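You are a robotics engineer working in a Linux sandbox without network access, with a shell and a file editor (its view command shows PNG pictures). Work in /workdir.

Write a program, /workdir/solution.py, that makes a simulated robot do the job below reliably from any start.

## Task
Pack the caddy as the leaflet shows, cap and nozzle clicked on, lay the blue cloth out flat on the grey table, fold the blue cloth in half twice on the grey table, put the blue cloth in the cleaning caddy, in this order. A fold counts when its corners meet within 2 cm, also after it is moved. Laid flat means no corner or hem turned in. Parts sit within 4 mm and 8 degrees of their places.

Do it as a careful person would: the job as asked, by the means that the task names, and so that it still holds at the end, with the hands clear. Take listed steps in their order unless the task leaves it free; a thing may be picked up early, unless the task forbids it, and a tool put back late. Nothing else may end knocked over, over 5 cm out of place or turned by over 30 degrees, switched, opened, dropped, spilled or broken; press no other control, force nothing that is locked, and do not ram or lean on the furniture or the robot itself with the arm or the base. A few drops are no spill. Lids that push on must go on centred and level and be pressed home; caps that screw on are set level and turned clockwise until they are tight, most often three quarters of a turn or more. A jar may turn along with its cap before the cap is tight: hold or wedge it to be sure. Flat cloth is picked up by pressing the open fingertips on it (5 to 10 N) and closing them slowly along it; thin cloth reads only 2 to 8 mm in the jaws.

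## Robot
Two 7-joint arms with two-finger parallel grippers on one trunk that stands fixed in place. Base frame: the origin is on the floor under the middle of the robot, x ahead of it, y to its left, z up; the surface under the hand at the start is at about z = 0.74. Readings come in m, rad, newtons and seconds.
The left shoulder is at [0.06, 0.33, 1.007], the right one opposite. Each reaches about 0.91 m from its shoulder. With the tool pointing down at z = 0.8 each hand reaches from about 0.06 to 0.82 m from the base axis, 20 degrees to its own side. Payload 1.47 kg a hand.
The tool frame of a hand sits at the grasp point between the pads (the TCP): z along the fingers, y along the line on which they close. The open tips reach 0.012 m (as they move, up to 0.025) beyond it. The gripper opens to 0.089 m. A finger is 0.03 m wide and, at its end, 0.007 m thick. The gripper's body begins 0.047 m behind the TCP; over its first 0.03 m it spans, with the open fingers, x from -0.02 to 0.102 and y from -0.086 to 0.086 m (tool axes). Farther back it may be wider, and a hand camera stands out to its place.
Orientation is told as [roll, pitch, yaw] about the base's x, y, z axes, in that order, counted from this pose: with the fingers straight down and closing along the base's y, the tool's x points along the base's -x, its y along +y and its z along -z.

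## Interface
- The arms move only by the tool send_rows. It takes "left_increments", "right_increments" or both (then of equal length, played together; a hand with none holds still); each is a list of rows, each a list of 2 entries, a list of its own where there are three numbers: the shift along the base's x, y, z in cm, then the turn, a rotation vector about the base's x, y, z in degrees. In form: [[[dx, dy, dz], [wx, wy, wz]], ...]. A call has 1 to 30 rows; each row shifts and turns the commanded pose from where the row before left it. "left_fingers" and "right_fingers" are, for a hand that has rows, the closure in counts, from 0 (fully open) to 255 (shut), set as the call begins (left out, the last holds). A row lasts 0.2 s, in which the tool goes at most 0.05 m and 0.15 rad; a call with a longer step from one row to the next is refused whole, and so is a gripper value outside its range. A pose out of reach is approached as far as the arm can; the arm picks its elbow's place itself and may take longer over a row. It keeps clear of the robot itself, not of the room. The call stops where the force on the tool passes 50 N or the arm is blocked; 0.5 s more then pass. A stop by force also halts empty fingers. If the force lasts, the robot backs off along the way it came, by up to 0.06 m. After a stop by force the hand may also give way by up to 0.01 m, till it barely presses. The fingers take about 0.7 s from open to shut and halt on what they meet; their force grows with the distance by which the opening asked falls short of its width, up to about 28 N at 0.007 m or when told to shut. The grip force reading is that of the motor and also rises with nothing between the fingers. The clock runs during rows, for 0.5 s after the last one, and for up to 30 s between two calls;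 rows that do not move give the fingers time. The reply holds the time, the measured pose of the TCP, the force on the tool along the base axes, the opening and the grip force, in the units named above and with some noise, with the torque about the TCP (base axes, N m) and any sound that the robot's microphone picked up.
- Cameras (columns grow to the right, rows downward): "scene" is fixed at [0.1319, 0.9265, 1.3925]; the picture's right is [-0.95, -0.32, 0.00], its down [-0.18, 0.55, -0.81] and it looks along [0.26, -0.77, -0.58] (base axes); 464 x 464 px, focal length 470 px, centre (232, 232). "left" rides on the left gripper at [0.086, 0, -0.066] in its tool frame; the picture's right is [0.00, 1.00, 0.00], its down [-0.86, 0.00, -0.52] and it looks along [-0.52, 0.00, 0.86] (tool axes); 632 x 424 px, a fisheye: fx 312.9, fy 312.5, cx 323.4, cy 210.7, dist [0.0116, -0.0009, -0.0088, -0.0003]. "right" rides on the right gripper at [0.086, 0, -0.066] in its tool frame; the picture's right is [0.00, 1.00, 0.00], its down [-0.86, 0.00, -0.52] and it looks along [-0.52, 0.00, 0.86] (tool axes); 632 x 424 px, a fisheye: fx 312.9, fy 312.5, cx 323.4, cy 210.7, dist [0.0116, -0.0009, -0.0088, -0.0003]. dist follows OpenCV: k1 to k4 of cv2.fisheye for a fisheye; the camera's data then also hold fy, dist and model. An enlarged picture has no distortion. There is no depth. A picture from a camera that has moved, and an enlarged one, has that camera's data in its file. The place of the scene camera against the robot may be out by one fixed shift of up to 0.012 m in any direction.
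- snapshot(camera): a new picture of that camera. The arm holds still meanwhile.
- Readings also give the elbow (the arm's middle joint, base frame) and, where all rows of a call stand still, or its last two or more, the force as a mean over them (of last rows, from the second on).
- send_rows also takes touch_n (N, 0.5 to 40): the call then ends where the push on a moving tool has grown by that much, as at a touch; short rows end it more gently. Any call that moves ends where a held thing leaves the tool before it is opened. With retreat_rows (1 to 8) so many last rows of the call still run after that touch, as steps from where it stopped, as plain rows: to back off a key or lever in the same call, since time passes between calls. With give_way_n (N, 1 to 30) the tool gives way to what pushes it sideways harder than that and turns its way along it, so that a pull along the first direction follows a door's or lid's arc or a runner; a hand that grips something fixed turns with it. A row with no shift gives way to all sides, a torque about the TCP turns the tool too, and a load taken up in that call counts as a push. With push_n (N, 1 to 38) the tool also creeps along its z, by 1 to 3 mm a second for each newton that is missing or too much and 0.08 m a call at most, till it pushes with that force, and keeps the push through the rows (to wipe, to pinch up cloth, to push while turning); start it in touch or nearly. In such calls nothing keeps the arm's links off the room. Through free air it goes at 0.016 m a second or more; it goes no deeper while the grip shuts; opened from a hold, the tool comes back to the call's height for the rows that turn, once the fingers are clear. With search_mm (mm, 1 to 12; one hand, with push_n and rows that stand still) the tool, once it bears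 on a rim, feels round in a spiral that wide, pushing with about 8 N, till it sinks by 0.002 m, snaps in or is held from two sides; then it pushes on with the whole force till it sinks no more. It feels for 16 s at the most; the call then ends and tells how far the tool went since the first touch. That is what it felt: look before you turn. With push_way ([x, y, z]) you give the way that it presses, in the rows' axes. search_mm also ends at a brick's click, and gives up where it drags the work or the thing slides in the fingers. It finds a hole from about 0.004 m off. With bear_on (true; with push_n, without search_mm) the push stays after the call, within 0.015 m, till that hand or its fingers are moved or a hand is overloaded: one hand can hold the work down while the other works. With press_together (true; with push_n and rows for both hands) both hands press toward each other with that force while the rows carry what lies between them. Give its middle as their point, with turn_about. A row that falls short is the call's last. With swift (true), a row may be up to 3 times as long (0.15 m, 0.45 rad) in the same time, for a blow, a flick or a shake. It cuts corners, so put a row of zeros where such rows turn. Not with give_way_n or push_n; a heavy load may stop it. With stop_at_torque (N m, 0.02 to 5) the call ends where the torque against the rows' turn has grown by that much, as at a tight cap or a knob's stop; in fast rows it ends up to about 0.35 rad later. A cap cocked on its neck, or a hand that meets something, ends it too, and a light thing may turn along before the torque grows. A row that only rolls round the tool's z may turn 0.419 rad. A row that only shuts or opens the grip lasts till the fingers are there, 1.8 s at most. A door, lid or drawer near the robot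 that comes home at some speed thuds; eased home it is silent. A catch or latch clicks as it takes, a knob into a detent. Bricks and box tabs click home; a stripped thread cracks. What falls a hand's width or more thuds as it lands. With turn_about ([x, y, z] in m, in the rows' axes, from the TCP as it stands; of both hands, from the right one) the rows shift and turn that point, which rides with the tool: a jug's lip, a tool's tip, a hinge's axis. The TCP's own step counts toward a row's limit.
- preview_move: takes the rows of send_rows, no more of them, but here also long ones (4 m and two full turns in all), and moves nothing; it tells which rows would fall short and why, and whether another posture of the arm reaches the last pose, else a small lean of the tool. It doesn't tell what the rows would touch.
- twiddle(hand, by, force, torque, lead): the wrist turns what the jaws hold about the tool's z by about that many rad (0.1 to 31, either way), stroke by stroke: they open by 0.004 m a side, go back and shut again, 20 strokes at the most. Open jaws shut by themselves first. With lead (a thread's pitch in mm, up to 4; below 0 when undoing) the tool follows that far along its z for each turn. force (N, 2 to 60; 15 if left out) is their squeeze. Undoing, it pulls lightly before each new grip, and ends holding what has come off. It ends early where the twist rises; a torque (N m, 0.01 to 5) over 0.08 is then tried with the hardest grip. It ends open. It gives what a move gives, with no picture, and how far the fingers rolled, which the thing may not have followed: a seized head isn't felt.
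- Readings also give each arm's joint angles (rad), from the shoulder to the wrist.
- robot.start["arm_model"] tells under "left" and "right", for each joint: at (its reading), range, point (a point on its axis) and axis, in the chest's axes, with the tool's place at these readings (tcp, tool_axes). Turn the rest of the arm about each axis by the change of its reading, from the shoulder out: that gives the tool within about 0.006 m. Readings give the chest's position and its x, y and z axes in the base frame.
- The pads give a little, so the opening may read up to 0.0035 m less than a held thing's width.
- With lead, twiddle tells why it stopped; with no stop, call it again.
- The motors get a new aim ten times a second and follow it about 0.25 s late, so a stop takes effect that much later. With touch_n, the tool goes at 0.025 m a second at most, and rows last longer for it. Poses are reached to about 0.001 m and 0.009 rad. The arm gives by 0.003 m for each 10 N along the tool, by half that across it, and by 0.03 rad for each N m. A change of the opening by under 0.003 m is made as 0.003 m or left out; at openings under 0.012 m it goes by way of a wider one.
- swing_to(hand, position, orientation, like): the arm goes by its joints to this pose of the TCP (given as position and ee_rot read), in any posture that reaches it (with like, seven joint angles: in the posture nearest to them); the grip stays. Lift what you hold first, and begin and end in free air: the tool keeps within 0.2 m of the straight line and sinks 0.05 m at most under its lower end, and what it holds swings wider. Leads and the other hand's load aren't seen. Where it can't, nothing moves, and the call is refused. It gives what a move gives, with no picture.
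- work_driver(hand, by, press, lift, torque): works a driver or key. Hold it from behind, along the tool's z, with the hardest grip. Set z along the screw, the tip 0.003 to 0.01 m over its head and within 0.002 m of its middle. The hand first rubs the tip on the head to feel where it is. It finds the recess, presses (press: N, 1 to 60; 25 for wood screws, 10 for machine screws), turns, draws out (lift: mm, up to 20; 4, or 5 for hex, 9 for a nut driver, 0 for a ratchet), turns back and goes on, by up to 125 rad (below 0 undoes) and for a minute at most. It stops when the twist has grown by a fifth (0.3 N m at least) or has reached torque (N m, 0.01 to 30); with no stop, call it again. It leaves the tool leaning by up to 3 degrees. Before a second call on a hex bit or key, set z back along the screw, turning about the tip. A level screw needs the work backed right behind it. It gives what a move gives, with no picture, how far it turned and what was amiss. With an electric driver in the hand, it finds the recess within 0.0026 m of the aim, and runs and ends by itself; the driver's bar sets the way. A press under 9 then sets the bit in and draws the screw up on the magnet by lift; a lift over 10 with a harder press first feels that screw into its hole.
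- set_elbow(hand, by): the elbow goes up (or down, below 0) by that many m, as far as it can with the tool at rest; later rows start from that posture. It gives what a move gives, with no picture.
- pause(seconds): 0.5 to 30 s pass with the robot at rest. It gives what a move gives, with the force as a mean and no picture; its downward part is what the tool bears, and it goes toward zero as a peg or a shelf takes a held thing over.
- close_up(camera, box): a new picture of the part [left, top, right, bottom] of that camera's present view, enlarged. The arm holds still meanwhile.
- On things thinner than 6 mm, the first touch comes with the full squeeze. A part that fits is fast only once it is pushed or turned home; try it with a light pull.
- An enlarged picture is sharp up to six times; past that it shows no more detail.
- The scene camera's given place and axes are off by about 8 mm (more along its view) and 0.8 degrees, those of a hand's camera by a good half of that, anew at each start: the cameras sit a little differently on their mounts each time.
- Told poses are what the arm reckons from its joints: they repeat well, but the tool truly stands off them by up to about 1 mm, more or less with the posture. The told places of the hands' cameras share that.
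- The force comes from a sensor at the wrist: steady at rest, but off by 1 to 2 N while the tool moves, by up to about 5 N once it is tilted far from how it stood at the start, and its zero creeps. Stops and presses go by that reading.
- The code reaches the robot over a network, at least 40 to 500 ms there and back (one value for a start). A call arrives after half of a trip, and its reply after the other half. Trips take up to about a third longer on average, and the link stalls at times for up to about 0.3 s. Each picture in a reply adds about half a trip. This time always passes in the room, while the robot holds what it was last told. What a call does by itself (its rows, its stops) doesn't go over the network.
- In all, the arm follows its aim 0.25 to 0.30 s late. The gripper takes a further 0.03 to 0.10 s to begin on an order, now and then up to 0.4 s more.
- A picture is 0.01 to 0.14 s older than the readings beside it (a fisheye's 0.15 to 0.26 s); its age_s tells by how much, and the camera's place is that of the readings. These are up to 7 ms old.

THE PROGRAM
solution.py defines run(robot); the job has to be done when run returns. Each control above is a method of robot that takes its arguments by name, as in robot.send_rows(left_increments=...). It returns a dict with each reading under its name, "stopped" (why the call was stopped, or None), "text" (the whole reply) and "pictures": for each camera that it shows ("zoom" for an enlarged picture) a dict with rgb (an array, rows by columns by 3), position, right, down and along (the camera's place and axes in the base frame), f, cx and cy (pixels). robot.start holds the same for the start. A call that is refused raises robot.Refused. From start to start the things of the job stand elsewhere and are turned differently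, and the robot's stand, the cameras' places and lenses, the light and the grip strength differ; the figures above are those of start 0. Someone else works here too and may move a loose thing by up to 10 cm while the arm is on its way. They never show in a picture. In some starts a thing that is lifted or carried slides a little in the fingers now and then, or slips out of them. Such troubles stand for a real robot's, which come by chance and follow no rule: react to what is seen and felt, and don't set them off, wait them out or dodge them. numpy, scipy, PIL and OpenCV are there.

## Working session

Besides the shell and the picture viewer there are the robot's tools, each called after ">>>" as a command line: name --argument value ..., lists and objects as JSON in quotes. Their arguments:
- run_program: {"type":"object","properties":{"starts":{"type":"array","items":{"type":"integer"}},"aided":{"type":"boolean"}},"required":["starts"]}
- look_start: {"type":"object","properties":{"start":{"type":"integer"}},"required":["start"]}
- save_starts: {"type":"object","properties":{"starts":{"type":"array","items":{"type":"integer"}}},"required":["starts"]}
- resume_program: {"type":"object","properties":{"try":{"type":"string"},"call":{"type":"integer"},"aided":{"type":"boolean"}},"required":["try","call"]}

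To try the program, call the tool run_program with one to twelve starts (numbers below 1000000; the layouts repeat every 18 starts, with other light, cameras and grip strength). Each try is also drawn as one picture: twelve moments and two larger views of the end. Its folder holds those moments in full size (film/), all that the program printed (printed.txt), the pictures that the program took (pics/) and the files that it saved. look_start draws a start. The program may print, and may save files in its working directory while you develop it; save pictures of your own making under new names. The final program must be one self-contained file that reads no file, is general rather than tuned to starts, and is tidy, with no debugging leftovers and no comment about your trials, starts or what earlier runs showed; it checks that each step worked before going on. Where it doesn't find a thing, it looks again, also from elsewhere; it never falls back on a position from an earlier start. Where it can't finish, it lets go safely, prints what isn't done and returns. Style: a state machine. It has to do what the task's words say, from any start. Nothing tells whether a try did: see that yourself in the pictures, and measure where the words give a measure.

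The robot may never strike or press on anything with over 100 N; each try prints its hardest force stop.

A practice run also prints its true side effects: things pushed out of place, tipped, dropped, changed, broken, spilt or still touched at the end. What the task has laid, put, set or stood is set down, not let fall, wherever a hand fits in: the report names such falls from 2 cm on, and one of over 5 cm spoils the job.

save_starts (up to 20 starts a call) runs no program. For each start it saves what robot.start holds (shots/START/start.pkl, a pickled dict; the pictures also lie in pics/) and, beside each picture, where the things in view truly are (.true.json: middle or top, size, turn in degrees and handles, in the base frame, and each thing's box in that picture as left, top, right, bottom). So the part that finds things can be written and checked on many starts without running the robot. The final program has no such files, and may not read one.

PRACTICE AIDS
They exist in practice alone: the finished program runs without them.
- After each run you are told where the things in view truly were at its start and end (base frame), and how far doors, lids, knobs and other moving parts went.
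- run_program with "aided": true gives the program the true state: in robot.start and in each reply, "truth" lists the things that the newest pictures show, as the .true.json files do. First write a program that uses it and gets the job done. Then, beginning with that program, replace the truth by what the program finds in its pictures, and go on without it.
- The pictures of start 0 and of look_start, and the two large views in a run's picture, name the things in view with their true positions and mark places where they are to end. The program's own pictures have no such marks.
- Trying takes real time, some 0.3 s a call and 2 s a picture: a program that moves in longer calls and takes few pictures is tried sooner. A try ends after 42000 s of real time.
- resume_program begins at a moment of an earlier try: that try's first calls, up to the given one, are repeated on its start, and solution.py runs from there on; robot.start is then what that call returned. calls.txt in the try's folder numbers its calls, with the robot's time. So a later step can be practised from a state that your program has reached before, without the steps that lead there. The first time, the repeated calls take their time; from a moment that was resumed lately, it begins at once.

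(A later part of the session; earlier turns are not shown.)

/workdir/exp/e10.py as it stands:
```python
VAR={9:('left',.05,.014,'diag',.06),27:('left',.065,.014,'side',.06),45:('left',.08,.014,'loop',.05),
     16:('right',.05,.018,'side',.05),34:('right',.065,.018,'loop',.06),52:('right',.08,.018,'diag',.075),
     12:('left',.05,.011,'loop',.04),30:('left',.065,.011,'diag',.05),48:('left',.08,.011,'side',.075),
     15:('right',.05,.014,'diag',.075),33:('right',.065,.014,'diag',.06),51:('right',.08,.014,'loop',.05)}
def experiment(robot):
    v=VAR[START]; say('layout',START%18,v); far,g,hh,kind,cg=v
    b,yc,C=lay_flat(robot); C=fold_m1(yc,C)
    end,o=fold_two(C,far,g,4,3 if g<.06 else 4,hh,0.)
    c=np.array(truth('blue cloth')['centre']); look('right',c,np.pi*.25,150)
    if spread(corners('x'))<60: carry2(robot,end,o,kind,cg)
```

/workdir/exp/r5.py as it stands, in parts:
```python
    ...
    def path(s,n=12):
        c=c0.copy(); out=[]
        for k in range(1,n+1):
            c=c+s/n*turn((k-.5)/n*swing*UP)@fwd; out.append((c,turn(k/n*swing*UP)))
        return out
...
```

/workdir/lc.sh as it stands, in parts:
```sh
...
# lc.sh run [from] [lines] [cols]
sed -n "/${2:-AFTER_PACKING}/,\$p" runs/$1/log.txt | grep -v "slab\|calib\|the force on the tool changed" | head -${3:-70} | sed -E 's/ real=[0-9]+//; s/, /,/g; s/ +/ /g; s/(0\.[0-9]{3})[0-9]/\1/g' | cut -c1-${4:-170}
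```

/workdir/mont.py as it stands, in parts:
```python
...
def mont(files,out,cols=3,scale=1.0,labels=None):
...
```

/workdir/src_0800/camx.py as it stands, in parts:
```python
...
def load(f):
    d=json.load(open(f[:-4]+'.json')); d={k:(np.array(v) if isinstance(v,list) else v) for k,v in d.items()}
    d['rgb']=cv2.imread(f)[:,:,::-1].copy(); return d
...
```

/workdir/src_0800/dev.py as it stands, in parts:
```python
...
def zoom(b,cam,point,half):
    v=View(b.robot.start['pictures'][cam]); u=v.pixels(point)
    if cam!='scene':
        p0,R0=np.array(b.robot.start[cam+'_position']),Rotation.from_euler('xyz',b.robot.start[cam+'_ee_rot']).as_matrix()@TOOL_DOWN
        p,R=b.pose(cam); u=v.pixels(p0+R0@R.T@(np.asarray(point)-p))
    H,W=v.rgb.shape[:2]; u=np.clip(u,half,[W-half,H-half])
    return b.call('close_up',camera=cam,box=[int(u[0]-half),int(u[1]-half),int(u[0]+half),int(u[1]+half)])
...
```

```bash
cd /workdir && cat src/dev.py src/dev2.py; cat src/a_base.py
```

```text
# ---- dev helpers
import time, pickle, traceback
np.set_printoptions(precision=4,suppress=True,linewidth=220)
_LOG=open('log.txt','w'); _T0=time.time(); _N=[0]; _CALLS=[]; _LAST=[None]
def say(*a):
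    print(*a,file=_LOG); _LOG.flush()
_call=Body.call
def _logged(self,name,**k):
    r=_call(self,name,**k); _N[0]+=1; _LAST[0]=r
    _CALLS.append((_N[0],name,k,{a:b for a,b in r.items() if a not in('pictures',)},None))
    if r.get('stopped'): say('   #%d %s STOP %s'%(_N[0],name,r['stopped'][:110]))
    extra=[l for l in r['text'].split('\n') if not l.startswith(('left_','right_','chest','time_s','left joints','right joints','taken')) and 'of its own' not in l and 'stops so far' not in l and l[:40]!=(r.get('stopped') or '')[:40] and l.strip()]
    if extra: say('   #%d %s TEXT %s'%(_N[0],name,' | '.join(extra)[:300]))
    return r
Body.call=_logged
def show(b,tag,hands=HANDS):
    r=b.reading
    say('#%d t=%.1f real=%.0f %s'%(_N[0],r['time_s'],time.time()-_T0,tag),*['| %s %s F%s gap %.4f gf %.0f'%(h[0],r[h+'_position'],r[h+'_force'],r[h+'_finger_gap'],r[h+'_grip_force']) for h in hands])
def truth(name,r=None):
    for t in (r or _LAST[0]).get('truth',[]):
        if t['name']==name and 'centre' in t: return t
def zoom(b,cam,point,half):
    v=View(b.robot.start['pictures'][cam]); u=v.pixels(point)
    if cam!='scene':
        p0,R0=np.array(b.robot.start[cam+'_position']),Rotation.from_euler('xyz',b.robot.start[cam+'_ee_rot']).as_matrix()@TOOL_DOWN
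        p,R=b.pose(cam); u=v.pixels(p0+R0@R.T@(np.asarray(point)-p))
    H,W=v.rgb.shape[:2]; u=np.clip(u,half,[W-half,H-half])
    return b.call('close_up',camera=cam,box=[int(u[0]-half),int(u[1]-half),int(u[0]+half),int(u[1]+half)])
def dump(): pickle.dump(_CALLS,open('calls.pkl','wb'))
import os
START=int(os.getcwd().split('start')[-1].split('_')[0])
def layout(robot):
    c=truth('blue cloth',robot.start)['centre']
    C=[[0.446,-0.007],[0.441,0.025],[0.444,-0.023],[0.359,-0.024],[0.41,0.029],[0.45,0.09],[0.413,-0.066],[0.484,-0.026],[0.444,-0.012],[0.418,0.067],[0.441,0.042],[0.369,-0.01],[0.493,-0.031],[0.392,-0.056],[0.391,0.142],[0.462,0.008],[0.454,-0.088],[0.444,-0.077]]
    return int(np.argmin(np.linalg.norm(np.array(C)-c[:2],axis=1)))
def run(robot):
    try: experiment(robot)
    except Exception: say(traceback.format_exc()); print(traceback.format_exc()[-300:])
    dump()

# ---- dev wrappers
TN={SPRAY:'screen spray',BLOWER:'air blower',CAP:'spray cap',NOZZLE:'blower nozzle',BRUSH:'keyboard brush'}
def mm(v): return np.round(1000*np.asarray(v),1)
def err(p):
    t=truth(TN[p.part]) if p is not None else None
    if p is None: return 'None'
    return '%s s%.2f %s t%.1f'%(p.part.name,p.score,p.centre,np.degrees(p.tilt))+(' ERR%s T%d'%(mm(p.centre-t['centre']),t['tilt']) if t else '')
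_VIEWS=[]
def wrap(cls,name,after):
    f=getattr(cls,name)
    def g(self,*a,**k):
        r=f(self,*a,**k); after(self,r,*a,**k); return r
    g.__name__=name; setattr(cls,name,g)
def hold(h): return 'az%d ln%d c%.2f o%d'%(np.degrees(azimuth_of(np.cross(UP,h.R[:,1])))%360,np.degrees(np.arctan2(h.R[2,0],-h.R[2,2])),h.cost,1000*h.opening)
def trip(t): return 'NO PLAN' if t is None else '%s g%d/%d %.2f: %s > %s'%(t.hand,np.degrees(t.grip.slant),1000*t.grip.height,t.cost,hold(t.pick),hold(t.place))+(' FINAL' if t.final else ' @%.2f,%.2f'%tuple(t.target.centre[:2]))
wrap(Packer,'plan',lambda s,r:say('      plan',trip(r)))
wrap(Packer,'see_part',lambda s,r,*a:say('      see',err(r)))
_sh=Packer.see_held
def _see_held(s,v):
    n=s.in_hand(); r=_sh(s,v); say('      held nominal',err(n),'| fit',err(r),'d_tool',mm((r.centre-n.centre)@v.tool[1]),'dang %.1f'%np.degrees(angle(r.axis,n.axis))); return r
Packer.see_held=_see_held
wrap(Packer,'press',lambda s,r,h,f,*a,**k:say('      press',f,k,'z %.4f'%s.body.at(h)[2],'F',s.body.force(h),'gap %.1f'%(1000*s.body.gap(h)),s.clicked,(truth(TN[s.part]) or {}).get('centre')))
wrap(Worker,'change_posture',lambda s,r,h,*a:say('      change_posture',h,s.body.at(h),s.body.joints(h)))
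def _seat(s,r,v):
    t=truth('cleaning caddy'); l=s.room.slabs[CADDY]; line='      seat %s caddy s%.2f'%(r,l.score)
    if t and s.part in HOLES: line+=' hole ERR%s'%mm(l.place([*HOLES[s.part][:2],0])-Laid(CADDY,at_height(t['centre'],.769),np.radians(t['yaw'])).place([*HOLES[s.part][:2],0]))
    if s.part in BASES: line+=' base '+err(s.room.parts[BASES[s.part][0]])
    say(line)
wrap(Packer,'see_seat',_seat)
wrap(Packer,'feel_down',lambda s,r,h,*a:say('      down %.1f'%(1000*r),'F',s.body.force(h)))
wrap(Packer,'is_seated',lambda s,r,p:say('      seated',r,err(p),'off',mm(p.centre-seat_of(p.part,s.room).centre)) if np.linalg.norm(p.centre-seat_of(p.part,s.room).centre)<.05 else None)
wrap(Worker,'see_slab',lambda s,r,slab,v:say('      slab',slab.colour,r,*([s.room.slabs[slab].centre,round(np.degrees(s.room.slabs[slab].yaw)),'%.2f'%s.room.slabs[slab].score] if r else [])))
wrap(Worker,'see_parts',lambda s,r,v:say('      parts',' | '.join(err(p) for k,p in s.room.parts.items() if k not in s.room.packed)))
wrap(Cameras,'calibrate',lambda s,r,h:say('      calib',h,mm(s.mounts[h][:3]),np.degrees(s.mounts[h][3:]).round(2),'met %.2f'%r[1],s.greys[h]))
def _travel(s,r,goals,*a,**k):
    for h,(p,R) in goals.items():
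        if not r: say('      NOT ARRIVED',h,mm(s.body.at(h)-p),'q',s.body.joints(h),'want',s.body.arms[h].posture(p,R))
wrap(Worker,'travel',_travel)
def _look(s,v,h,*a,**k): _VIEWS.append((_N[0],h,v.tool,v.gap,s.mounts[h],s.greys[h],_LAST[0].get('truth')))
wrap(Cameras,'look',_look)
LIMIT=[480,70,4]
def drive(job,state):
    try:
        while state:
            h=job.trip.hand if getattr(job,'trip',None) else 'left'; b=job.body
            say('#%d t=%.1f real=%.0f %s %s | %s %s gap %.1f'%(_N[0],b.reading['time_s'],time.time()-_T0,state.__name__.upper(),getattr(job.part,'name',''),h[0],b.at(h),1000*b.gap(h)))
            if b.reading['time_s']>LIMIT[0] or sum(job.attempts.values())>LIMIT[1] or any(v>LIMIT[2] for k,v in job.attempts.items() if k.startswith('find')): raise GiveUp('dev limit %s'%dict(job.attempts))
            state=state()
    except GiveUp as e: say('GIVEUP',e); print('GIVEUP',e)
    finally: pickle.dump(_VIEWS,open('views.pkl','wb'))
from collections import Counter
from dataclasses import dataclass, replace
from functools import cached_property
from itertools import product

import cv2
import numpy as np
from scipy.ndimage import gaussian_filter1d, maximum_filter1d
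from scipy.spatial.transform import Rotation

HANDS = ("left", "right")
SIDE = {"left": 1, "right": -1}
UP = np.array([0.0, 0.0, 1.0])
TOOL_DOWN = np.diag([-1.0, 1.0, -1.0])
FULL_GAP = 0.0887
TABLE, BOARD_TOP, CADDY_TOP, HOLE_FLOOR = 0.74, 0.758, 0.769, 0.745
NEAR_EDGE, FAR_EDGE = 0.2, 0.78


# ---------------------------------------------------------------- geometry

def unit(v):
    v = np.asarray(v, float)
    return v / np.maximum(np.linalg.norm(v, axis=-1, keepdims=True), 1e-12)


def turn(rotvec):
    return cv2.Rodrigues(np.asarray(rotvec, float))[0]


def rotvec(matrix):
    return Rotation.from_matrix(matrix).as_rotvec()


def angle(a, b):
    return float(np.arccos(np.clip(unit(a) @ unit(b), -1.0, 1.0)))


def heading(azimuth):
    return np.array([np.cos(azimuth), np.sin(azimuth), 0.0])


def azimuth_of(v):
    return float(np.arctan2(v[1], v[0]))


def at_height(point, z):
    return np.array([point[0], point[1], z])


def tool_axes(camera_side, lean=0.0):
    """Fingers down with the camera towards that azimuth; a positive lean lifts the camera."""
    x = heading(camera_side)
    return np.column_stack([x, np.cross(-UP, x), -UP]) @ turn([0.0, lean, 0.0])


def tip_length(gap):
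    """How far the fingertips reach beyond the TCP at that opening."""
    return float(np.sqrt(0.055 ** 2 - (gap / 2 - 0.008) ** 2) - 0.0289)


def other(hand):
    return "left" if hand == "right" else "right"


# ---------------------------------------------------------------- the arms

class Arm:
    """Kinematics of one arm, from the model that the robot hands out; it works on many poses at once."""

    def __init__(self, start, hand):
        model = start["arm_model"][hand]
        chest, axes = np.array(start["chest position"]), np.array(start["chest axes"])
        self.zero = np.array(model["at"])
        self.points = np.array(model["point"]) @ axes + chest
        self.axes = unit(np.array(model["axis"]) @ axes)
        self.skews = np.cross(np.eye(3), self.axes[:, None])
        self.tcp = np.array(model["tcp"]) @ axes + chest
        self.tool = Rotation.from_matrix((np.array(model["tool_axes"]) @ axes).T).as_matrix()
        self.shoulder = self.points[0]
        self.low, self.high = np.array(model["range"]).T
        self.low[[3, 5]], self.high[5] = (0.7, -1.2), 2.7

    def forward(self, q):
        R, t = np.tile(np.eye(3), (len(q), 1, 1)), np.zeros((len(q), 3))
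        points, axes = np.empty((2, len(q), 7, 3))
        for i, skew in enumerate(self.skews):
            points[:, i], axes[:, i] = R @ self.points[i] + t, R @ self.axes[i]
            by = (q[:, i] - self.zero[i])[:, None, None]
            R = R @ (np.eye(3) + np.sin(by) * skew + (1 - np.cos(by)) * skew @ skew)
            t = points[:, i] - R @ self.points[i]
        return R @ self.tcp + t, R @ self.tool, points, axes

    def postures(self, p, R):
        """Joint angles for poses, with the elbow up and the wrist bent down; not a number where out of reach."""
        away = p - 0.25 * R[..., 2] - self.shoulder
        q = np.tile([0.0, 0.0, 0.0, 1.9, 0.0, 1.24, 0.0], (len(p), 1))
        q[:, 0] = np.arctan2(away[:, 1], away[:, 0])
        _, tool, _, axes = self.forward(q)
        across = unit(R[..., 1] - R[:, 2:, 1] * (R[..., 2] - UP) / np.minimum(R[:, 2:, 2] - 1, -0.1))
        q[:, 6] = np.arctan2((np.cross(tool[..., 1], across) * axes[:, 6]).sum(1), (tool[..., 1] * across).sum(1))
        todo = np.flatnonzero(np.linalg.norm(away, axis=1) < 0.73)
        solved = np.zeros(len(p), bool)
        for _ in range(20):
            if not len(todo):
                break
            tcp, tool, points, axes = self.forward(q[todo])
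            error = np.c_[p[todo] - tcp, 0.25 * rotvec(R[todo] @ tool.transpose(0, 2, 1)), -0.05 * q[todo, 2]]
            J = np.dstack([np.cross(axes, tcp[:, None] - points), 0.25 * axes, 0 * axes[..., :1]])
            J[:, 2, 6] = 0.05
            step = np.linalg.solve(J @ J.transpose(0, 2, 1) + 2e-4 * np.eye(7), J @ error[..., None])[..., 0]
            q[todo] += step * np.minimum(1.0, 0.6 / (np.abs(step).max(1, keepdims=True) + 1e-9))
            q[:, :6] = np.clip(q[:, :6], self.low[:6], self.high[:6])
            solved[todo] = np.abs(error[:, :6]).max(1) < 5e-4
            todo = todo[~solved[todo]]
        q[:, 6] = (q[:, 6] + np.pi) % (2 * np.pi) - np.pi
        return np.where(solved[:, None], q, np.nan)

    def posture(self, p, R):
        return self.postures(np.array([p], float), np.array([R]))[0]

    def track(self, q, path):
        """The postures that the arm passes through on rows, where it always moves its joints as little as it can."""
        postures = [q]
        for (p, R), share in product(path, (0.5, 1.0)):
            tcp, tool, points, axes = (a[0] for a in self.forward(postures[-1][None]))
            J = np.c_[np.cross(axes, tcp - points), axes]
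            error = share * np.r_[p - tcp, rotvec(R @ tool.T)]
            postures.append(postures[-1] + J @ np.linalg.solve(J.T @ J + 1e-4 * np.eye(6), error))
        return np.array(postures)

    def elbow(self, q):
        return self.forward(q[None])[2][0, 3]

    def spine(self, q):
        """Points along the arm from the shoulder to the hand."""
        joints = self.forward(np.nan_to_num(q))[2]
        return np.concatenate([np.linspace(joints[:, a], joints[:, b], 6, axis=1) for a, b in ((0, 3), (3, 5), (5, 6))], 1)

    def slack(self, q):
        """Room left in the tightest joint, in rad; below zero where the pose can't be held."""
        return np.nan_to_num(np.minimum(q - self.low, self.high - q).min(-1), nan=-1.0)


class Body:
    """Moves the two arms and keeps the newest readings."""

    STEP, TURN = 0.048, 0.145

    def __init__(self, robot):
        self.robot = robot
        self.reading = robot.start
        self.arms = {hand: Arm(robot.start, hand) for hand in HANDS}

    def call(self, name, **arguments):
        reply = getattr(self.robot, name)(**arguments)
        if "left_position" in reply:
            self.reading = reply
        return reply

    def pose(self, hand):
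        R = Rotation.from_euler("xyz", self.reading[hand + "_ee_rot"]).as_matrix() @ TOOL_DOWN
        return np.array(self.reading[hand + "_position"]), R

    def at(self, hand):
        return np.array(self.reading[hand + "_position"])

    def joints(self, hand):
        return np.array(self.reading[hand + "_joint angles"])

    def gap(self, hand):
        return self.reading[hand + "_finger_gap"]

    def force(self, hand):
        return np.array(self.reading[hand + "_force"])

    def follow(self, paths, gaps=None, **options):
        """Plays lists of poses, a row each; gaps sets the jaws' openings as it begins."""
        count = max(len(path) for path in paths.values())
        rows = {}
        for hand, path in paths.items():
            poses = [self.pose(hand)] + list(path) + [path[-1]] * (count - len(path))
            rows[hand] = [[(100 * (b[0] - a[0])).tolist(), np.degrees(rotvec(b[1] @ a[1].T)).tolist()]
                          for a, b in zip(poses, poses[1:])]
        for first in range(0, count, 30):
            arguments = {hand + "_increments": rows[hand][first:first + 30] for hand in rows}
            for hand, gap in (gaps or {}).items():
                arguments[hand + "_fingers"] = int(np.clip(round(255 * (1 - gap / FULL_GAP)), 0, 255))
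            reply = self.call("send_rows", **arguments, **options)
            if reply["stopped"]:
                break
        return reply

    def line(self, start, end, count):
        swing = rotvec(end[1] @ start[1].T)
        return [(start[0] + s * (end[0] - start[0]), turn(s * swing) @ start[1])
                for s in np.arange(1, count + 1) / count]

    def rows_needed(self, start, end, step):
        return max(1, int(np.ceil(max(np.linalg.norm(end[0] - start[0]) / step,
                                      np.linalg.norm(rotvec(end[1] @ start[1].T)) / self.TURN))))

    def through(self, routes, step=STEP):
        """Rows along straight legs through the given poses, the hands keeping pace leg by leg."""
        paths = {hand: [] for hand in routes}
        last = {hand: self.pose(hand) for hand in routes}
        for leg in range(max(len(route) for route in routes.values())):
            ends = {hand: route[min(leg, len(route) - 1)] for hand, route in routes.items()}
            ends = {hand: (np.asarray(p, float), last[hand][1] if R is None else R) for hand, (p, R) in ends.items()}
            count = max(self.rows_needed(last[hand], ends[hand], step) for hand in routes)
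            for hand in routes:
                paths[hand] += self.line(last[hand], ends[hand], count)
            last = ends
        return paths

    def rows_along(self, hand, poses, step=STEP):
        """Rows at an even pace along a chain of poses, keeping its sharp corners."""
        poses = [self.pose(hand)] + poses
        path, kept = [], poses[0]
        for pose, after in zip(poses[1:], poses[2:] + [None]):
            straight = after is not None and angle(pose[0] - kept[0], after[0] - pose[0]) < 0.5
            if not (straight and self.rows_needed(kept, after, step) == 1) and not np.allclose(pose[0], kept[0], atol=1e-6):
                path, kept = path + self.line(kept, pose, self.rows_needed(kept, pose, step)), pose
        return path

    def move(self, hand, p, R=None, gap=None, step=STEP, **options):
        return self.follow(self.through({hand: [(p, R)]}, step), None if gap is None else {hand: gap}, **options)

    def still(self, hands, rows, gaps=None, **options):
        return self.follow({hand: [self.pose(hand)] * rows for hand in hands}, gaps, **options)

    def way_round(self, hand, p, R, pieces=10):
        """Poses on the way to a pose that keep the joints off their stops."""
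        arm, now = self.arms[hand], self.joints(hand)
        goal = arm.posture(p, R)
        if np.isnan(goal[0]):
            return self.line(self.pose(hand), (p, R), pieces)
        shares = np.arange(pieces + 1)[:, None] / pieces
        places, turns, _, _ = arm.forward(now + shares * (goal - now))
        places[:, 2] = self.at(hand)[2] + shares[:, 0] * (p[2] - self.at(hand)[2])
        return list(zip(places[1:-1], turns[1:-1])) + [(p, R)]

    def keeps_posture(self, hand, path):
        """Whether those rows leave the elbow up and the joints off their stops."""
        arm = self.arms[hand]
        passed, usual = arm.track(self.joints(hand), path), arm.posture(*path[-1])
        return np.isnan(usual[0]) or (np.abs(passed[4:, [0, 6]]).max(initial=0) < arm.high[0] - 0.02
                                      and arm.slack(passed[-1]) > min(0.15, arm.slack(usual) - 0.08)
                                      and arm.elbow(passed[-1])[2] > arm.elbow(usual)[2] - 0.1)

    def swing(self, hand, p, R):
        """Goes by the joints into the usual posture for a pose, and tells whether the robot would."""
        like, orientation = self.arms[hand].posture(p, R), Rotation.from_matrix(R @ TOOL_DOWN).as_euler("xyz")
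        try:
            return not np.isnan(like[0]) and not self.call("swing_to", hand=hand, position=np.asarray(p).tolist(),
                                                           orientation=orientation.tolist(), like=like.tolist())["stopped"]
        except self.robot.Refused:
            return False

    def is_at(self, hand, p, R, within=0.003):
        now, turned = self.pose(hand)
        return np.linalg.norm(now - p) < within and np.linalg.norm(rotvec(R @ turned.T)) < 12 * within
```

```bash
cd /workdir && ls runs/030_start5/ runs/030_start5/film; ls runs/030_start5/pics | tail -8; cat t/vs.py; cat mont.py; cat runs/030_start5/calls.txt | tail -24 | cut -c1-160
```

```text
runs/030_start5/:
calls.pkl
calls.txt
film
film.png
log.txt
pics
printed.txt
solution.py
views.pkl

runs/030_start5/film:
00_0s.png
01_31s.png
02_51s.png
03_79s.png
04_96s.png
05_126s.png
06_154s.png
07_196s.png
08_234s.png
09_303s.png
10_359s.png
11_429s.png
190_zoom.json
190_zoom.png
191_right.json
191_right.png
196_zoom.json
196_zoom.png
211_zoom.json
211_zoom.png
exec(open('/workdir/t/ld.py').read())
# vs.py cols size run:n,n ...
cols,size=int(sys.argv[1]),int(sys.argv[2]); ims=[]
for a in sys.argv[3:]:
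    run,ns=a.split(':'); V=views(run); keys=sorted(V)
    for n in ns.split(','):
        n=int(n); n=keys[n] if n<0 else n
        if n not in V: print('no',n,keys); continue
        v,T=V[n]; im=plain(v,size); k=size/max(v.size)
        for i,c in enumerate(T.get('blue cloth',{}).get('own_corners',[])):
            q=v.pixels(c)*k; cv2.circle(im,(int(q[0]),int(q[1])),2,(0,0,255),-1); cv2.putText(im,str(i),(int(q[0])+3,int(q[1])-3),0,.4,(0,255,255))
        ims.append(label(im,run[4:].replace('start','')+':%d'%n))
tile(ims,cols)
import sys,cv2,numpy as np
def mont(files,out,cols=3,scale=1.0,labels=None):
    ims=[cv2.imread(f) if isinstance(f,str) else f for f in files]
    if scale!=1: ims=[cv2.resize(i,None,fx=scale,fy=scale,interpolation=cv2.INTER_AREA if scale<1 else cv2.INTER_CUBIC) for i in ims]
    h=max(i.shape[0] for i in ims); w=max(i.shape[1] for i in ims)
    rows=(len(ims)+cols-1)//cols
    M=np.zeros((rows*h,cols*w,3),np.uint8)
    for k,i in enumerate(ims):
        i=i.copy()
        l=labels[k] if labels else (files[k][-28:] if isinstance(files[k],str) else str(k))
        cv2.putText(i,l,(3,12),cv2.FONT_HERSHEY_SIMPLEX,0.4,(0,0,0),3);cv2.putText(i,l,(3,12),cv2.FONT_HERSHEY_SIMPLEX,0.4,(255,255,255),1)
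        M[k//cols*h:k//cols*h+i.shape[0],k%cols*w:k%cols*w+i.shape[1]]=i
    cv2.imwrite(out,M)
if __name__=='__main__':
    mont(sys.argv[4:],sys.argv[1],int(sys.argv[2]),float(sys.argv[3]))
154 368.2 s send_rows
155 368.5 s close_up
156 369.1 s snapshot
157 373.8 s send_rows
158 380.8 s send_rows
159 384.3 s send_rows
160 384.6 s close_up
161 386.6 s send_rows
162 388.9 s send_rows
163 390.6 s send_rows
164 391.6 s send_rows
165 393.2 s send_rows
166 394.8 s send_rows
167 398.4 s send_rows
168 399.9 s send_rows
169 407.0 s send_rows
170 408.2 s send_rows
171 413.7 s send_rows
172 416.2 s send_rows
173 420.4 s send_rows
174 420.7 s close_up
175 424.1 s swing_to
176 425.8 s send_rows
177 428.9 s send_rows
```

```bash
cd /workdir && for s in 5 8 13 16 2; do ls runs/030_start$s/pics/*.png | tail -2; done; python - <<'E'
import glob,sys
sys.path.insert(0,'/workdir')
from mont import mont
import cv2
fs=[];lb=[]
for s in (5,8,13,16):
    p=sorted(glob.glob(f'runs/030_start{s}/pics/*zoom.png'))
    for f in p[-2:]: fs.append(cv2.resize(cv2.imread(f),(400,400))); lb.append(f[9:])
mont(fs,'v/a.png',4,1,lb)
E
```

```text
runs/030_start5/pics/196_zoom.png
runs/030_start5/pics/211_zoom.png
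runs/030_start8/pics/273_zoom.png
runs/030_start8/pics/289_zoom.png
runs/030_start13/pics/241_zoom.png
runs/030_start13/pics/259_zoom.png
runs/030_start16/pics/251_zoom.png
runs/030_start16/pics/267_zoom.png
runs/030_start2/pics/322_zoom.png
runs/030_start2/pics/337_zoom.png
```

View /workdir/v/a.png

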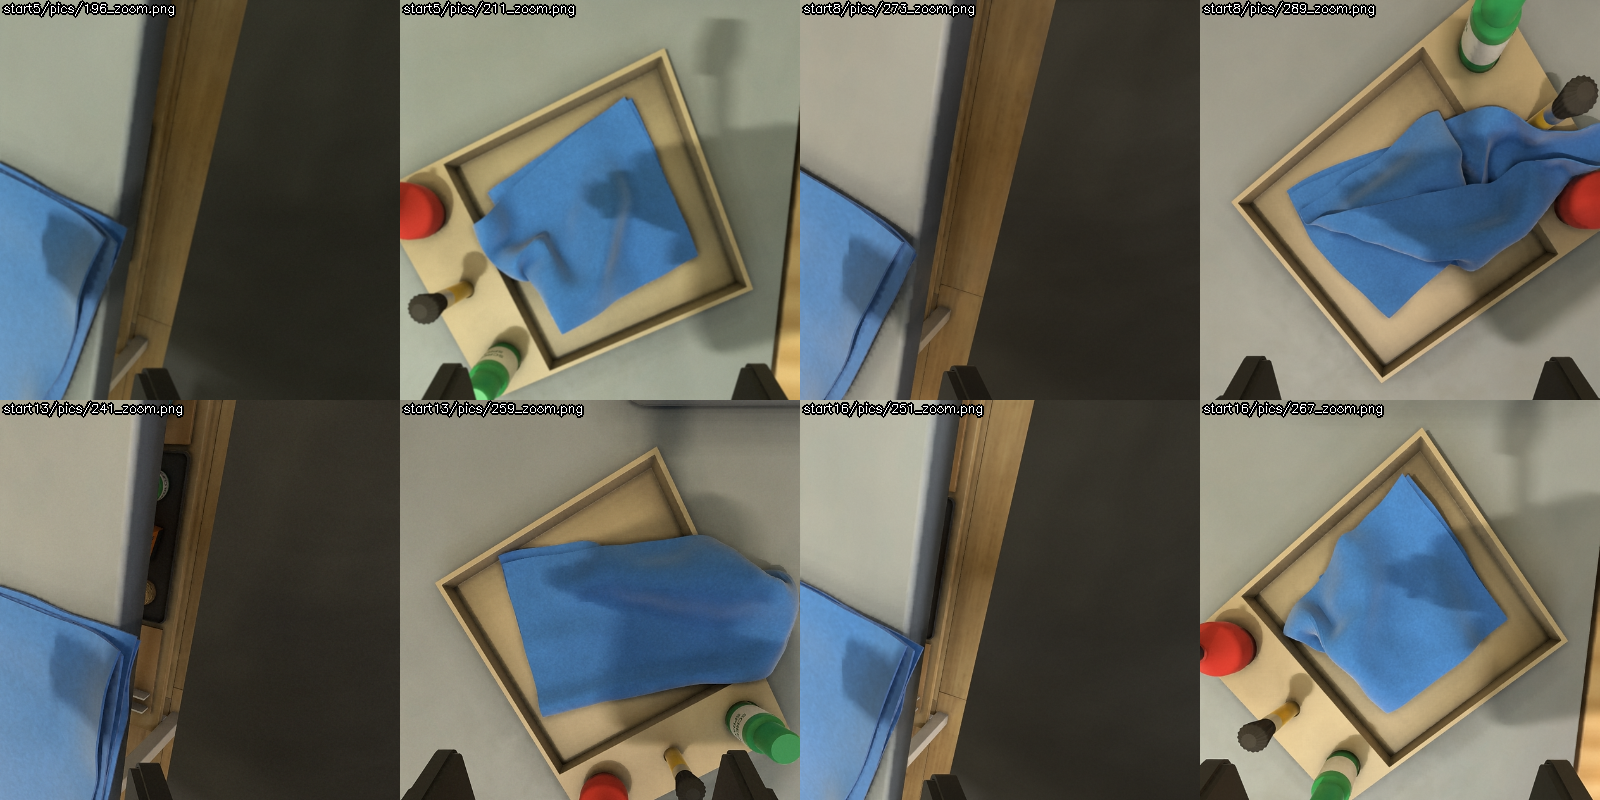

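```bash
cd /workdir && cat exp/c2.py | cut -c1-260; grep -n "def carry" -A28 exp/lib10.py exp/e10.py | cut -c1-240 | head -70; for d in runs/016_*; do echo $d; grep -i "K1\|K6\|carr\|lifted\|laid\|SPREAD" $d/log.txt | tail -4 | sed -E 's/ +/ /g' | cut -c1-210; done
```

```text
VARS=[('corner',.088,.030,.004,0),('corner',.07,.021,0,0),('side',.052,.016,0,0),('side',.06,.03,.006,0),('closed',.08,.026,.004,0),('corner',.08,.026,0,1)]
ORDER=[18,19,20,21,22,23,24,28,29,31,32,34]
class J(ClothOnly):
    def take_folded(self):
        kind,gap,depth,final,low=VARS[ORDER.index(START)%6]; say('      variant',kind,gap,depth,final,low); b=self.body; h='right'
        corner=self.quad.corner(self.stack_side*(-1 if kind=='closed' else 1)); caddy=self.room.slabs[CADDY]; tray=caddy.place(CADDY.pockets[0].mean(0))
        diag=corner.outward
        if kind=='side':
            out=self.quad.normal(self.open_side); along=corner.edges[np.abs(corner.edges@out).argmin()]; lean=turn(np.radians(6)*np.cross(UP,out)); cam=along
            held=corner.point+depth*along-(gap-.012)*out
        else: out=diag; lean=np.eye(3); cam=diag; held=corner.point-depth*diag
        centre=corner.point-.124*diag; tail=corner.point-.248*diag; d0=unit(at_height(held-tail,0)); L=np.linalg.norm((held-tail)[:2]); opts=[]
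        for c,x,y in product((1,-1),repeat=3):
            way=unit(caddy.place([x,y,0])-caddy.centre); T=turn((azimuth_of(way)-azimuth_of(diag))*UP); R=lean@tool_axes(azimuth_of(c*cam)); R1=T@tool_axes(azimuth_of(c*cam))
            p=by_tip(at_height(corner.point+depth*along+.005*out,TABLE+.0003),R,gap,out) if kind=='side' else at_height(held,TABLE+.0003+tip_length(gap))
            end=tray+T@(held-centre)+.012*way; d=T@d0; z=.773+L; zl=.808 if kind=='side' else .8
            route=[(p,R),(at_height(held-.5*L*d0,z+.04),R)]+[(at_height(end+t*d,zz),R1) for t,zz in[(-L-.024,z+.04),(-L-.024,z),(-L+.005,z-.025),(-L+.06,z-.06),(-.03,zl+.025),(0,zl)]]
            opts.append((route,T,y,way))
        eases=self.planner().ease([{h:o[0]} for o in opts],.06); route,T,y,way=opts[int(np.argmax(eases+np.array([.1*(o[2]>0) for o in opts])*(eases>.05)))]; say('      eases',eases.round(2),y)
        self.travel({'left':overhead(*LOOKOUTS[0])}); self.hover({h:route[0]}); self.see_corner(h,corner); p,R=route[0]
        self.go({h:[(p+.06*UP,R),(p+.012*UP,R),(p+.003*UP,R)]},.025,gap); self.go({h:[(p-.001*UP,R)]*3},push_n=5)
        if kind=='side':
            for s in(2/3,1/3): self.shift([h],[-gap/6*out],gap=s*gap,push_n=5)
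            self.shift([h],[-.004*out+.001*UP]*2,gap=final)
        else: b.still([h],2,{h:final},push_n=5)
        rep(self,'pinched')
        self.go({h:[(b.at(h)+.03*UP,R),(at_height(held-.33*L*d0,.78+.58*L),R),route[1]]},.03); rep(self,'up')
        b.follow({h:b.rows_along(h,b.way_round(h,*route[2]),.035)}); b.still([h],2); rep(self,'over'); zoom(b,'scene',b.at(h)-.1*UP,60)
        self.go({h:route[2:]},.025); rep(self,'in')
        if kind=='side': self.shift([h],[.042*T@out,.045*T@out+.03*UP,.045*T@out+.07*UP],.025,.05)
        elif low:
            self.go({h:[(at_height(b.at(h),.774),None)]},.01)
            for g in(.02,.035,.05): b.still([h],1,{h:g})
            self.shift([h],[.04*UP,.1*UP],.02)
        else: self.shift([h],[.01*way,.01*way+.03*UP,.01*way+.08*UP],.025,.06)
        rep(self,'released'); Q=tray+.012*way+T@(self.quad.corner(self.stack_side).point-centre)*(1-.016/.124)
        self.outline(h,at_height(Q,.745),.07); q=at_height(Q,.778); R=tool_axes(azimuth_of(way)); R=R if R[:,0]@route[-1][1][:,0]>0 else tool_axes(azimuth_of(-way))
        self.go({h:[(q+.06*UP,R),(q+.04*UP,None),(q,None),(q,None),(q+.1*UP,None)]},.02,0); rep(self,'patted')
        self.travel({h:overhead(*tray[:2],1.08,20)},gaps={h:FULL_GAP}); self.outline(h,tray,.17); rep(self,'end')
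def experiment(robot):
    j=J(robot); j.attempts['make room for the cloth']=1; drive2(j,j.look_round)
exp/lib10.py:42:def carry2(robot,end,o,kind,g,lean=6,steps=4):
exp/lib10.py-43-    """end: outward at the end edge, o: outward at the open side"""
exp/lib10.py-44-    b=B[0]; h='right'; C=corners('before carry'); tray,holes=tray_of(robot); side=np.cross(UP,holes); m=C.mean(0); arm=b.arms[h]
exp/lib10.py-45-    c=np.array(truth('blue cloth')['centre']); inn=g/2-.005-.024*np.sin(np.radians(lean))
exp/lib10.py-46-    if kind=='diag':
exp/lib10.py-47-        out=unit(end+o); P=m+out*(((C-m)@out).max()-inn); ways=[unit(-holes+s*side) for s in(1,-1)]; ahead=.127; tip=P+inn*out
exp/lib10.py-48-    elif kind=='side':
exp/lib10.py-49-        out=o; P=m+out*(((C-m)@out).max()-inn)-.02*end; ways=[side,-side,-holes]; ahead=.09; tip=P+inn*out
exp/lib10.py-50-    elif kind=='loop':
exp/lib10.py-51-        out=-end; P=m-.085*o+out*(.172-inn); ways=[side,-side,-holes]; ahead=.09; tip=P+inn*out
exp/lib10.py-52-    lat=(tip-c)@np.cross(UP,out) if kind!='diag' else 0.; best=None
exp/lib10.py-53-    for s1 in(1,-1):
exp/lib10.py-54-        for d in ways:
exp/lib10.py-55-            R0=leaning(tool_axes(azimuth_of(s1*np.cross(UP,out))),out,lean); R1=tool_axes(azimuth_of(s1*np.cross(UP,d)))
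exp/lib10.py-56-            score=min(arm.ease(at_height(P,.77),R0),arm.ease(at_height(tray-.15*d,1.0),R1),arm.ease(at_height(tray+.12*d,.8),R1))
exp/lib10.py-57-            if score>0: score=min(score,.3)-.05*abs(arm.posture(at_height(P,.9),R0)[6]-arm.posture(at_height(tray,.9),R1)[6])+1
exp/lib10.py-58-            if best is None or score>best[0]: best=(score,R0,R1,d)
exp/lib10.py-59-    score,R0,R1,d=best; say('entry',d,score,'lat',lat)
exp/lib10.py-60-    go({h:b.crossing(h,at_height(P,.86),R0)},gaps={h:g}); go({h:[(at_height(P,.81),None)]})
exp/lib10.py-61-    plough([h],out,g,steps,.003+g/2*np.sin(np.radians(lean))); rep('pinched')
exp/lib10.py-62-    L={'diag':.25,'side':.23,'loop':.185}[kind]-g; T=tray+lat*np.cross(UP,d)
exp/lib10.py-63-    go({h:[(b.at(h)+[0,0,.03],None),(at_height(b.at(h)-.4*L*out,.77+.6*L),None),(at_height(b.at(h)-.6*L*out,.83+L),None)]},.03,{h:0}); show(b,'up',[h]); rep('up')
exp/lib10.py-64-    zoom(b,'scene',b.at(h)-[0,0,.08],70)
exp/lib10.py-65-    back=ahead+.02
exp/lib10.py-66-    go({h:b.crossing(h,at_height(T-back*d,.83+L),R1)},.035)
exp/lib10.py-67-    tf=ahead-g+.005
exp/lib10.py-68-    go({h:[(at_height(T+t*d,z),None) for t,z in[(-back,.785+L),(-back+.03,.76+L),(-back+.08,.73+L),(tf-.03,.84),(tf,.825)]]},.025); show(b,'in',[h]); rep('in')
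exp/lib10.py-69-    let_go([h],d,.05,.06); go({h:[(b.at(h)+[0,0,.10],None)]})
exp/lib10.py-70-    go({h:[(at_height(tray,.96),None)]},gaps={h:.088}); zoom(b,h,tray,190)
runs/016_start12
#7 t=18.0 real=118 lifted | l [0.339, 0.1175, 1.1138] F[-0.1, 0.2, -0.4] gap 0.0029 gf 28 | r [0.3389, -0.1557, 1.1149] F[-0.2, -0.1, 0.0] gap 0.0024 gf 28
 before carry [[0.505, 0.163, 0.741], [0.49, 0.126, 0.748], [0.506, 0.169, 0.761], [0.516, 0.162, 0.745]] open 0.26 top 0.776
runs/016_start15
#7 t=19.7 real=123 lifted | l [0.3387, 0.0967, 1.1149] F[-0.1, -0.4, -0.7] gap 0.0029 gf 27 | r [0.3371, -0.1774, 1.115] F[0.1, 0.2, -0.3] gap 0.0026 gf 28
runs/016_start16
#7 t=22.4 real=176 lifted | l [0.3382, 0.1069, 1.1145] F[-0.2, 0.1, -0.5] gap 0.0024 gf 28 | r [0.3377, -0.1655, 1.115] F[0.1, 0.5, -0.4] gap 0.0032 gf 3
runs/016_start27
#7 t=26.4 real=183 lifted | l [0.3375, 0.106, 1.1153] F[0.0, -0.1, 0.0] gap 0.0032 gf 3 | r [0.338, -0.168, 1.1143] F[-0.4, 0.6, 0.0] gap 0.0023 gf 28
 before carry [[0.489, 0.175, 0.741], [0.476, 0.188, 0.756], [0.504, 0.181, 0.741], [0.487, 0.181, 0.742]] open 0.27 top 0.769
runs/016_start30
#7 t=24.3 real=175 lifted | l [0.3388, 0.1162, 1.114] F[-0.4, -0.3, -0.1] gap 0.0029 gf 28 | r [0.3379, -0.1572, 1.1148] F[0.0, 0.0, -0.1] gap 0.0023 gf 28
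 before carry [[0.507, 0.183, 0.741], [0.493, 0.189, 0.755], [0.513, 0.205, 0.75], [0.511, 0.188, 0.745]] open 0.25 top 0.768
 if spread(corners('x'))<60: carry2(robot,end,o,kind,cg)
 File "solution.py", line 404, in carry2
runs/016_start33
#7 t=25.2 real=175 lifted | l [0.3385, 0.0959, 1.1152] F[0.0, 0.0, -0.3] gap 0.0032 gf 4 | r [0.3385, -0.1768, 1.1151] F[0.2, 0.1, -0.5] gap 0.0025 gf 28
runs/016_start34
#7 t=22.5 real=168 lifted | l [0.3381, 0.1079, 1.1151] F[-0.4, 0.0, 0.3] gap 0.0029 gf 28 | r [0.3369, -0.1667, 1.1152] F[0.1, 0.3, -0.2] gap 0.0029 gf 3
runs/016_start45
#7 t=24.4 real=173 lifted | l [0.3377, 0.106, 1.1144] F[0.1, 0.1, -0.6] gap 0.0027 gf 9 | r [0.337, -0.1684, 1.1148] F[0.0, 0.5, -0.3] gap 0.0027 gf 6
 before carry [[0.507, 0.213, 0.741], [0.484, 0.194, 0.759], [0.511, 0.204, 0.752], [0.506, 0.216, 0.743]] open 0.24 top 0.779
runs/016_start48
#7 t=23.7 real=183 lifted | l [0.338, 0.1168, 1.1148] F[-0.4, 0.5, -0.6] gap 0.0024 gf 3 | r [0.3361, -0.1564, 1.115] F[-0.1, 0.0, -0.3] gap 0.0024 gf 28
runs/016_start51
#7 t=20.8 real=134 lifted | l [0.3402, 0.0972, 1.1144] F[0.1, -0.1, 0.0] gap 0.0027 gf 28 | r [0.3377, -0.1769, 1.1144] F[-0.3, 0.4, -0.3] gap 0.0024 gf 28
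runs/016_start52
#7 t=19.4 real=119 lifted | l [0.3377, 0.1067, 1.1137] F[0.0, -0.1, -0.2] gap 0.0024 gf 28 | r [0.3368, -0.1655, 1.1152] F[0.1, 0.3, -0.5] gap 0.0024 gf 28
runs/016_start9
#7 t=23.0 real=165 lifted | l [0.3379, 0.1061, 1.1154] F[-0.1, -0.1, -0.5] gap 0.0025 gf 28 | r [0.3378, -0.1676, 1.1152] F[0.0, 0.2, -0.2] gap 0.0029 gf 3
```

```bash
cd /workdir && for d in runs/025_*; do echo $d; grep "SPREAD\|REP" $d/log.txt | tail -5 | sed -E 's/ +/ /g; s/, /,/g; s/real=[0-9]+//' | cut -c1-170; done; python - <<'E'
import json,glob
for f in sorted(glob.glob('/workdir/shots/*/pics/000_scene.true.json'))[:1]:
    for t in json.load(open(f)):
        if 'table' in t['name'] or 'board' in t['name'] or 'caddy' in t['name']: print({k:v for k,v in t.items() if k!='box'})
E
```

```text
runs/025_start18
 REP over gap 5.6 z 1.032 open 0.11 top 312 SPREAD xy 26 3d 47 [[9,-9,45],[0,-1,25],[-10,9,16],[1,2,0]] at [ 599 -521 1007]
 REP in gap 5.6 z 0.800 open 0.20 top 83 SPREAD xy 19 3d 44 [[6,-6,44],[1,-3,26],[-9,7,16],[2,1,0]] at [ 428 -348 775]
 REP released gap 59.5 z 0.880 open 0.22 top 46 SPREAD xy 21 3d 21 [[0,-4,15],[0,3,8],[-10,0,1],[11,2,0]] at [ 423 -342 746]
 REP patted gap 0.0 z 0.878 open 0.22 top 45 SPREAD xy 23 3d 23 [[3,0,3],[-1,2,1],[-13,-2,0],[11,1,0]] at [ 424 -341 746]
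 REP end gap 88.8 z 0.988 open 0.22 top 45 SPREAD xy 23 3d 23 [[3,0,3],[-1,2,1],[-13,-2,0],[11,1,0]] at [ 424 -341 746]
runs/025_start19
runs/025_start20
runs/025_start21
runs/025_start22
 REP over gap 6.0 z 1.035 open 0.11 top 308 SPREAD xy 33 3d 41 [[-22,-5,4],[7,-6,15],[10,5,29],[7,6,0]] at [ 666 -211 844]
 REP in gap 6.0 z 0.799 open 0.22 top 74 SPREAD xy 41 3d 41 [[4,-22,0],[2,-3,15],[-8,7,13],[4,19,6]] at [ 546 -245 746]
 REP released gap 60.0 z 0.880 open 0.27 top 31 SPREAD xy 39 3d 39 [[4,-21,0],[1,-3,15],[-9,7,12],[5,18,6]] at [ 545 -245 746]
 REP patted gap 0.0 z 0.878 open 0.27 top 31 SPREAD xy 39 3d 39 [[3,-21,0],[0,-3,15],[-9,7,11],[4,18,6]] at [ 546 -245 746]
 REP end gap 88.8 z 0.988 open 0.27 top 31 SPREAD xy 39 3d 39 [[3,-21,0],[0,-3,15],[-9,7,11],[4,18,6]] at [ 546 -245 746]
runs/025_start23
 REP over gap 4.0 z 1.035 open 0.10 top 312 SPREAD xy 7 3d 37 [[3,2,24],[1,-2,36],[-2,-4,37],[-1,3,0]] at [ 393 -492 1007]
 REP in gap 4.0 z 0.800 open 0.20 top 76 SPREAD xy 7 3d 37 [[2,2,24],[0,-2,36],[-2,-4,37],[-2,3,0]] at [ 481 -261 772]
 REP released gap 49.9 z 0.874 open 0.22 top 57 SPREAD xy 14 3d 24 [[8,-1,11],[-1,3,24],[-6,1,20],[-2,-3,0]] at [ 492 -259 746]
 REP patted gap 0.0 z 0.878 open 0.23 top 46 SPREAD xy 14 3d 15 [[7,0,0],[2,2,8],[-7,0,6],[-1,-1,0]] at [ 492 -256 746]
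 REP end gap 88.7 z 0.988 open 0.23 top 46 SPREAD xy 14 3d 15 [[7,0,0],[2,2,8],[-7,0,6],[-1,-1,0]] at [ 492 -256 746]
runs/025_start24
 REP over gap 6.0 z 1.032 open 0.11 top 310 SPREAD xy 16 3d 38 [[2,6,27],[0,-7,0],[-5,-7,16],[3,8,36]] at [ 499 -290 1007]
 REP in gap 6.0 z 0.800 open 0.20 top 78 SPREAD xy 16 3d 40 [[2,6,28],[1,-6,0],[-5,-6,17],[3,8,38]] at [ 394 -508 774]
 REP released gap 60.0 z 0.880 open 0.23 top 46 SPREAD xy 38 3d 42 [[13,-3,13],[-20,12,0],[-7,-3,1],[14,-7,18]] at [ 378 -511 746]
 REP patted gap 0.0 z 0.879 open 0.23 top 42 SPREAD xy 47 3d 48 [[11,-2,2],[-22,13,0],[-10,-2,5],[21,-10,6]] at [ 378 -511 746]
 REP end gap 88.8 z 0.989 open 0.23 top 42 SPREAD xy 47 3d 48 [[11,-2,2],[-22,13,0],[-10,-2,5],[21,-10,6]] at [ 378 -511 746]
runs/025_start28
 REP over gap 3.6 z 1.039 open 0.10 top 306 C [[367,-629,280],[367,-629,288],[364,-632,300],[405,-582,6]]
 REP in gap 3.6 z 0.800 open 0.21 top 68 MISS 98 13 [-79 -47 -35] [-4 -3 12]
 REP released gap 59.6 z 0.880 open 0.23 top 52 MISS 95 10 [-84 -45 0] [-9 6 1]
 REP patted gap 0.0 z 0.877 open 0.22 top 53 MISS 96 13 [-86 -43 0] [-11 7 -3]
 REP end gap 88.7 z 0.989 open 0.22 top 53 MISS 96 13 [-86 -43 0] [-11 7 -3]
runs/025_start29
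runs/025_start31
 REP over gap 8.0 z 1.006 open 0.11 top 268 C [[602,-350,234],[603,-348,237],[600,-343,252],[509,-408,16]]
 REP in gap 8.0 z 0.808 open 0.26 top 71 MISS 132 16 [ 28 -126 -30] [-3 5 15]
 REP released gap 50.4 z 0.879 open 0.28 top 47 MISS 125 8 [ 62 -109 0] [-4 -7 -1]
 REP patted gap 0.0 z 0.878 open 0.29 top 47 MISS 124 4 [ 72 -102 0] [ 0 -4 0]
 REP end gap 88.8 z 0.989 open 0.29 top 47 MISS 124 4 [ 72 -102 0] [ 0 -4 0]
runs/025_start32
#56 t=120  CHECK_SECOND_FOLD gaps 29.9 30.4 apart 247 open 0.28 top 23 SPREAD xy 48 3d 48 [[-1,-19,9],[-6,25,3],[2,17,20],[4,-22,0]] at [267 0 741]
#59 t=126  FIND_CORNERS gaps 88.4 88.9 apart 398 open 0.28 top 23 SPREAD xy 48 3d 48 [[-1,-19,9],[-6,25,3],[2,17,20],[4,-22,0]] at [267 0 741]
#64 t=131  LAY_OUT gaps 88.4 88.9 apart 299 open 0.28 top 23 SPREAD xy 48 3d 48 [[-1,-19,9],[-6,25,3],[2,17,20],[4,-22,0]] at [267 0 741]
runs/025_start34
 REP over gap 12.0 z 1.036 open 0.11 top 306 SPREAD xy 14 3d 28 [[0,-1,9],[2,-8,27],[-4,5,18],[3,2,0]] at [ 463 -591 1015]
 REP in gap 12.0 z 0.799 open 0.20 top 70 SPREAD xy 36 3d 67 [[6,7,37],[10,-1,59],[3,12,50],[-17,-18,0]] at [ 484 -355 746]
 REP released gap 50.0 z 0.875 open 0.22 top 45 SPREAD xy 60 3d 60 [[-3,6,0],[23,9,8],[6,12,13],[-26,-26,0]] at [ 480 -351 746]
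 REP patted gap 0.0 z 0.877 open 0.23 top 42 SPREAD xy 57 3d 57 [[1,4,0],[18,13,3],[3,11,2],[-21,-29,0]] at [ 475 -348 746]
 REP end gap 88.7 z 0.989 open 0.23 top 42 SPREAD xy 57 3d 57 [[1,4,0],[18,13,3],[3,11,2],[-21,-29,0]] at [ 475 -348 746]Traceback (most recent call last):
  File "<stdin>", line 4, in <module>
TypeError: string indices must be integers, not 'str'
```

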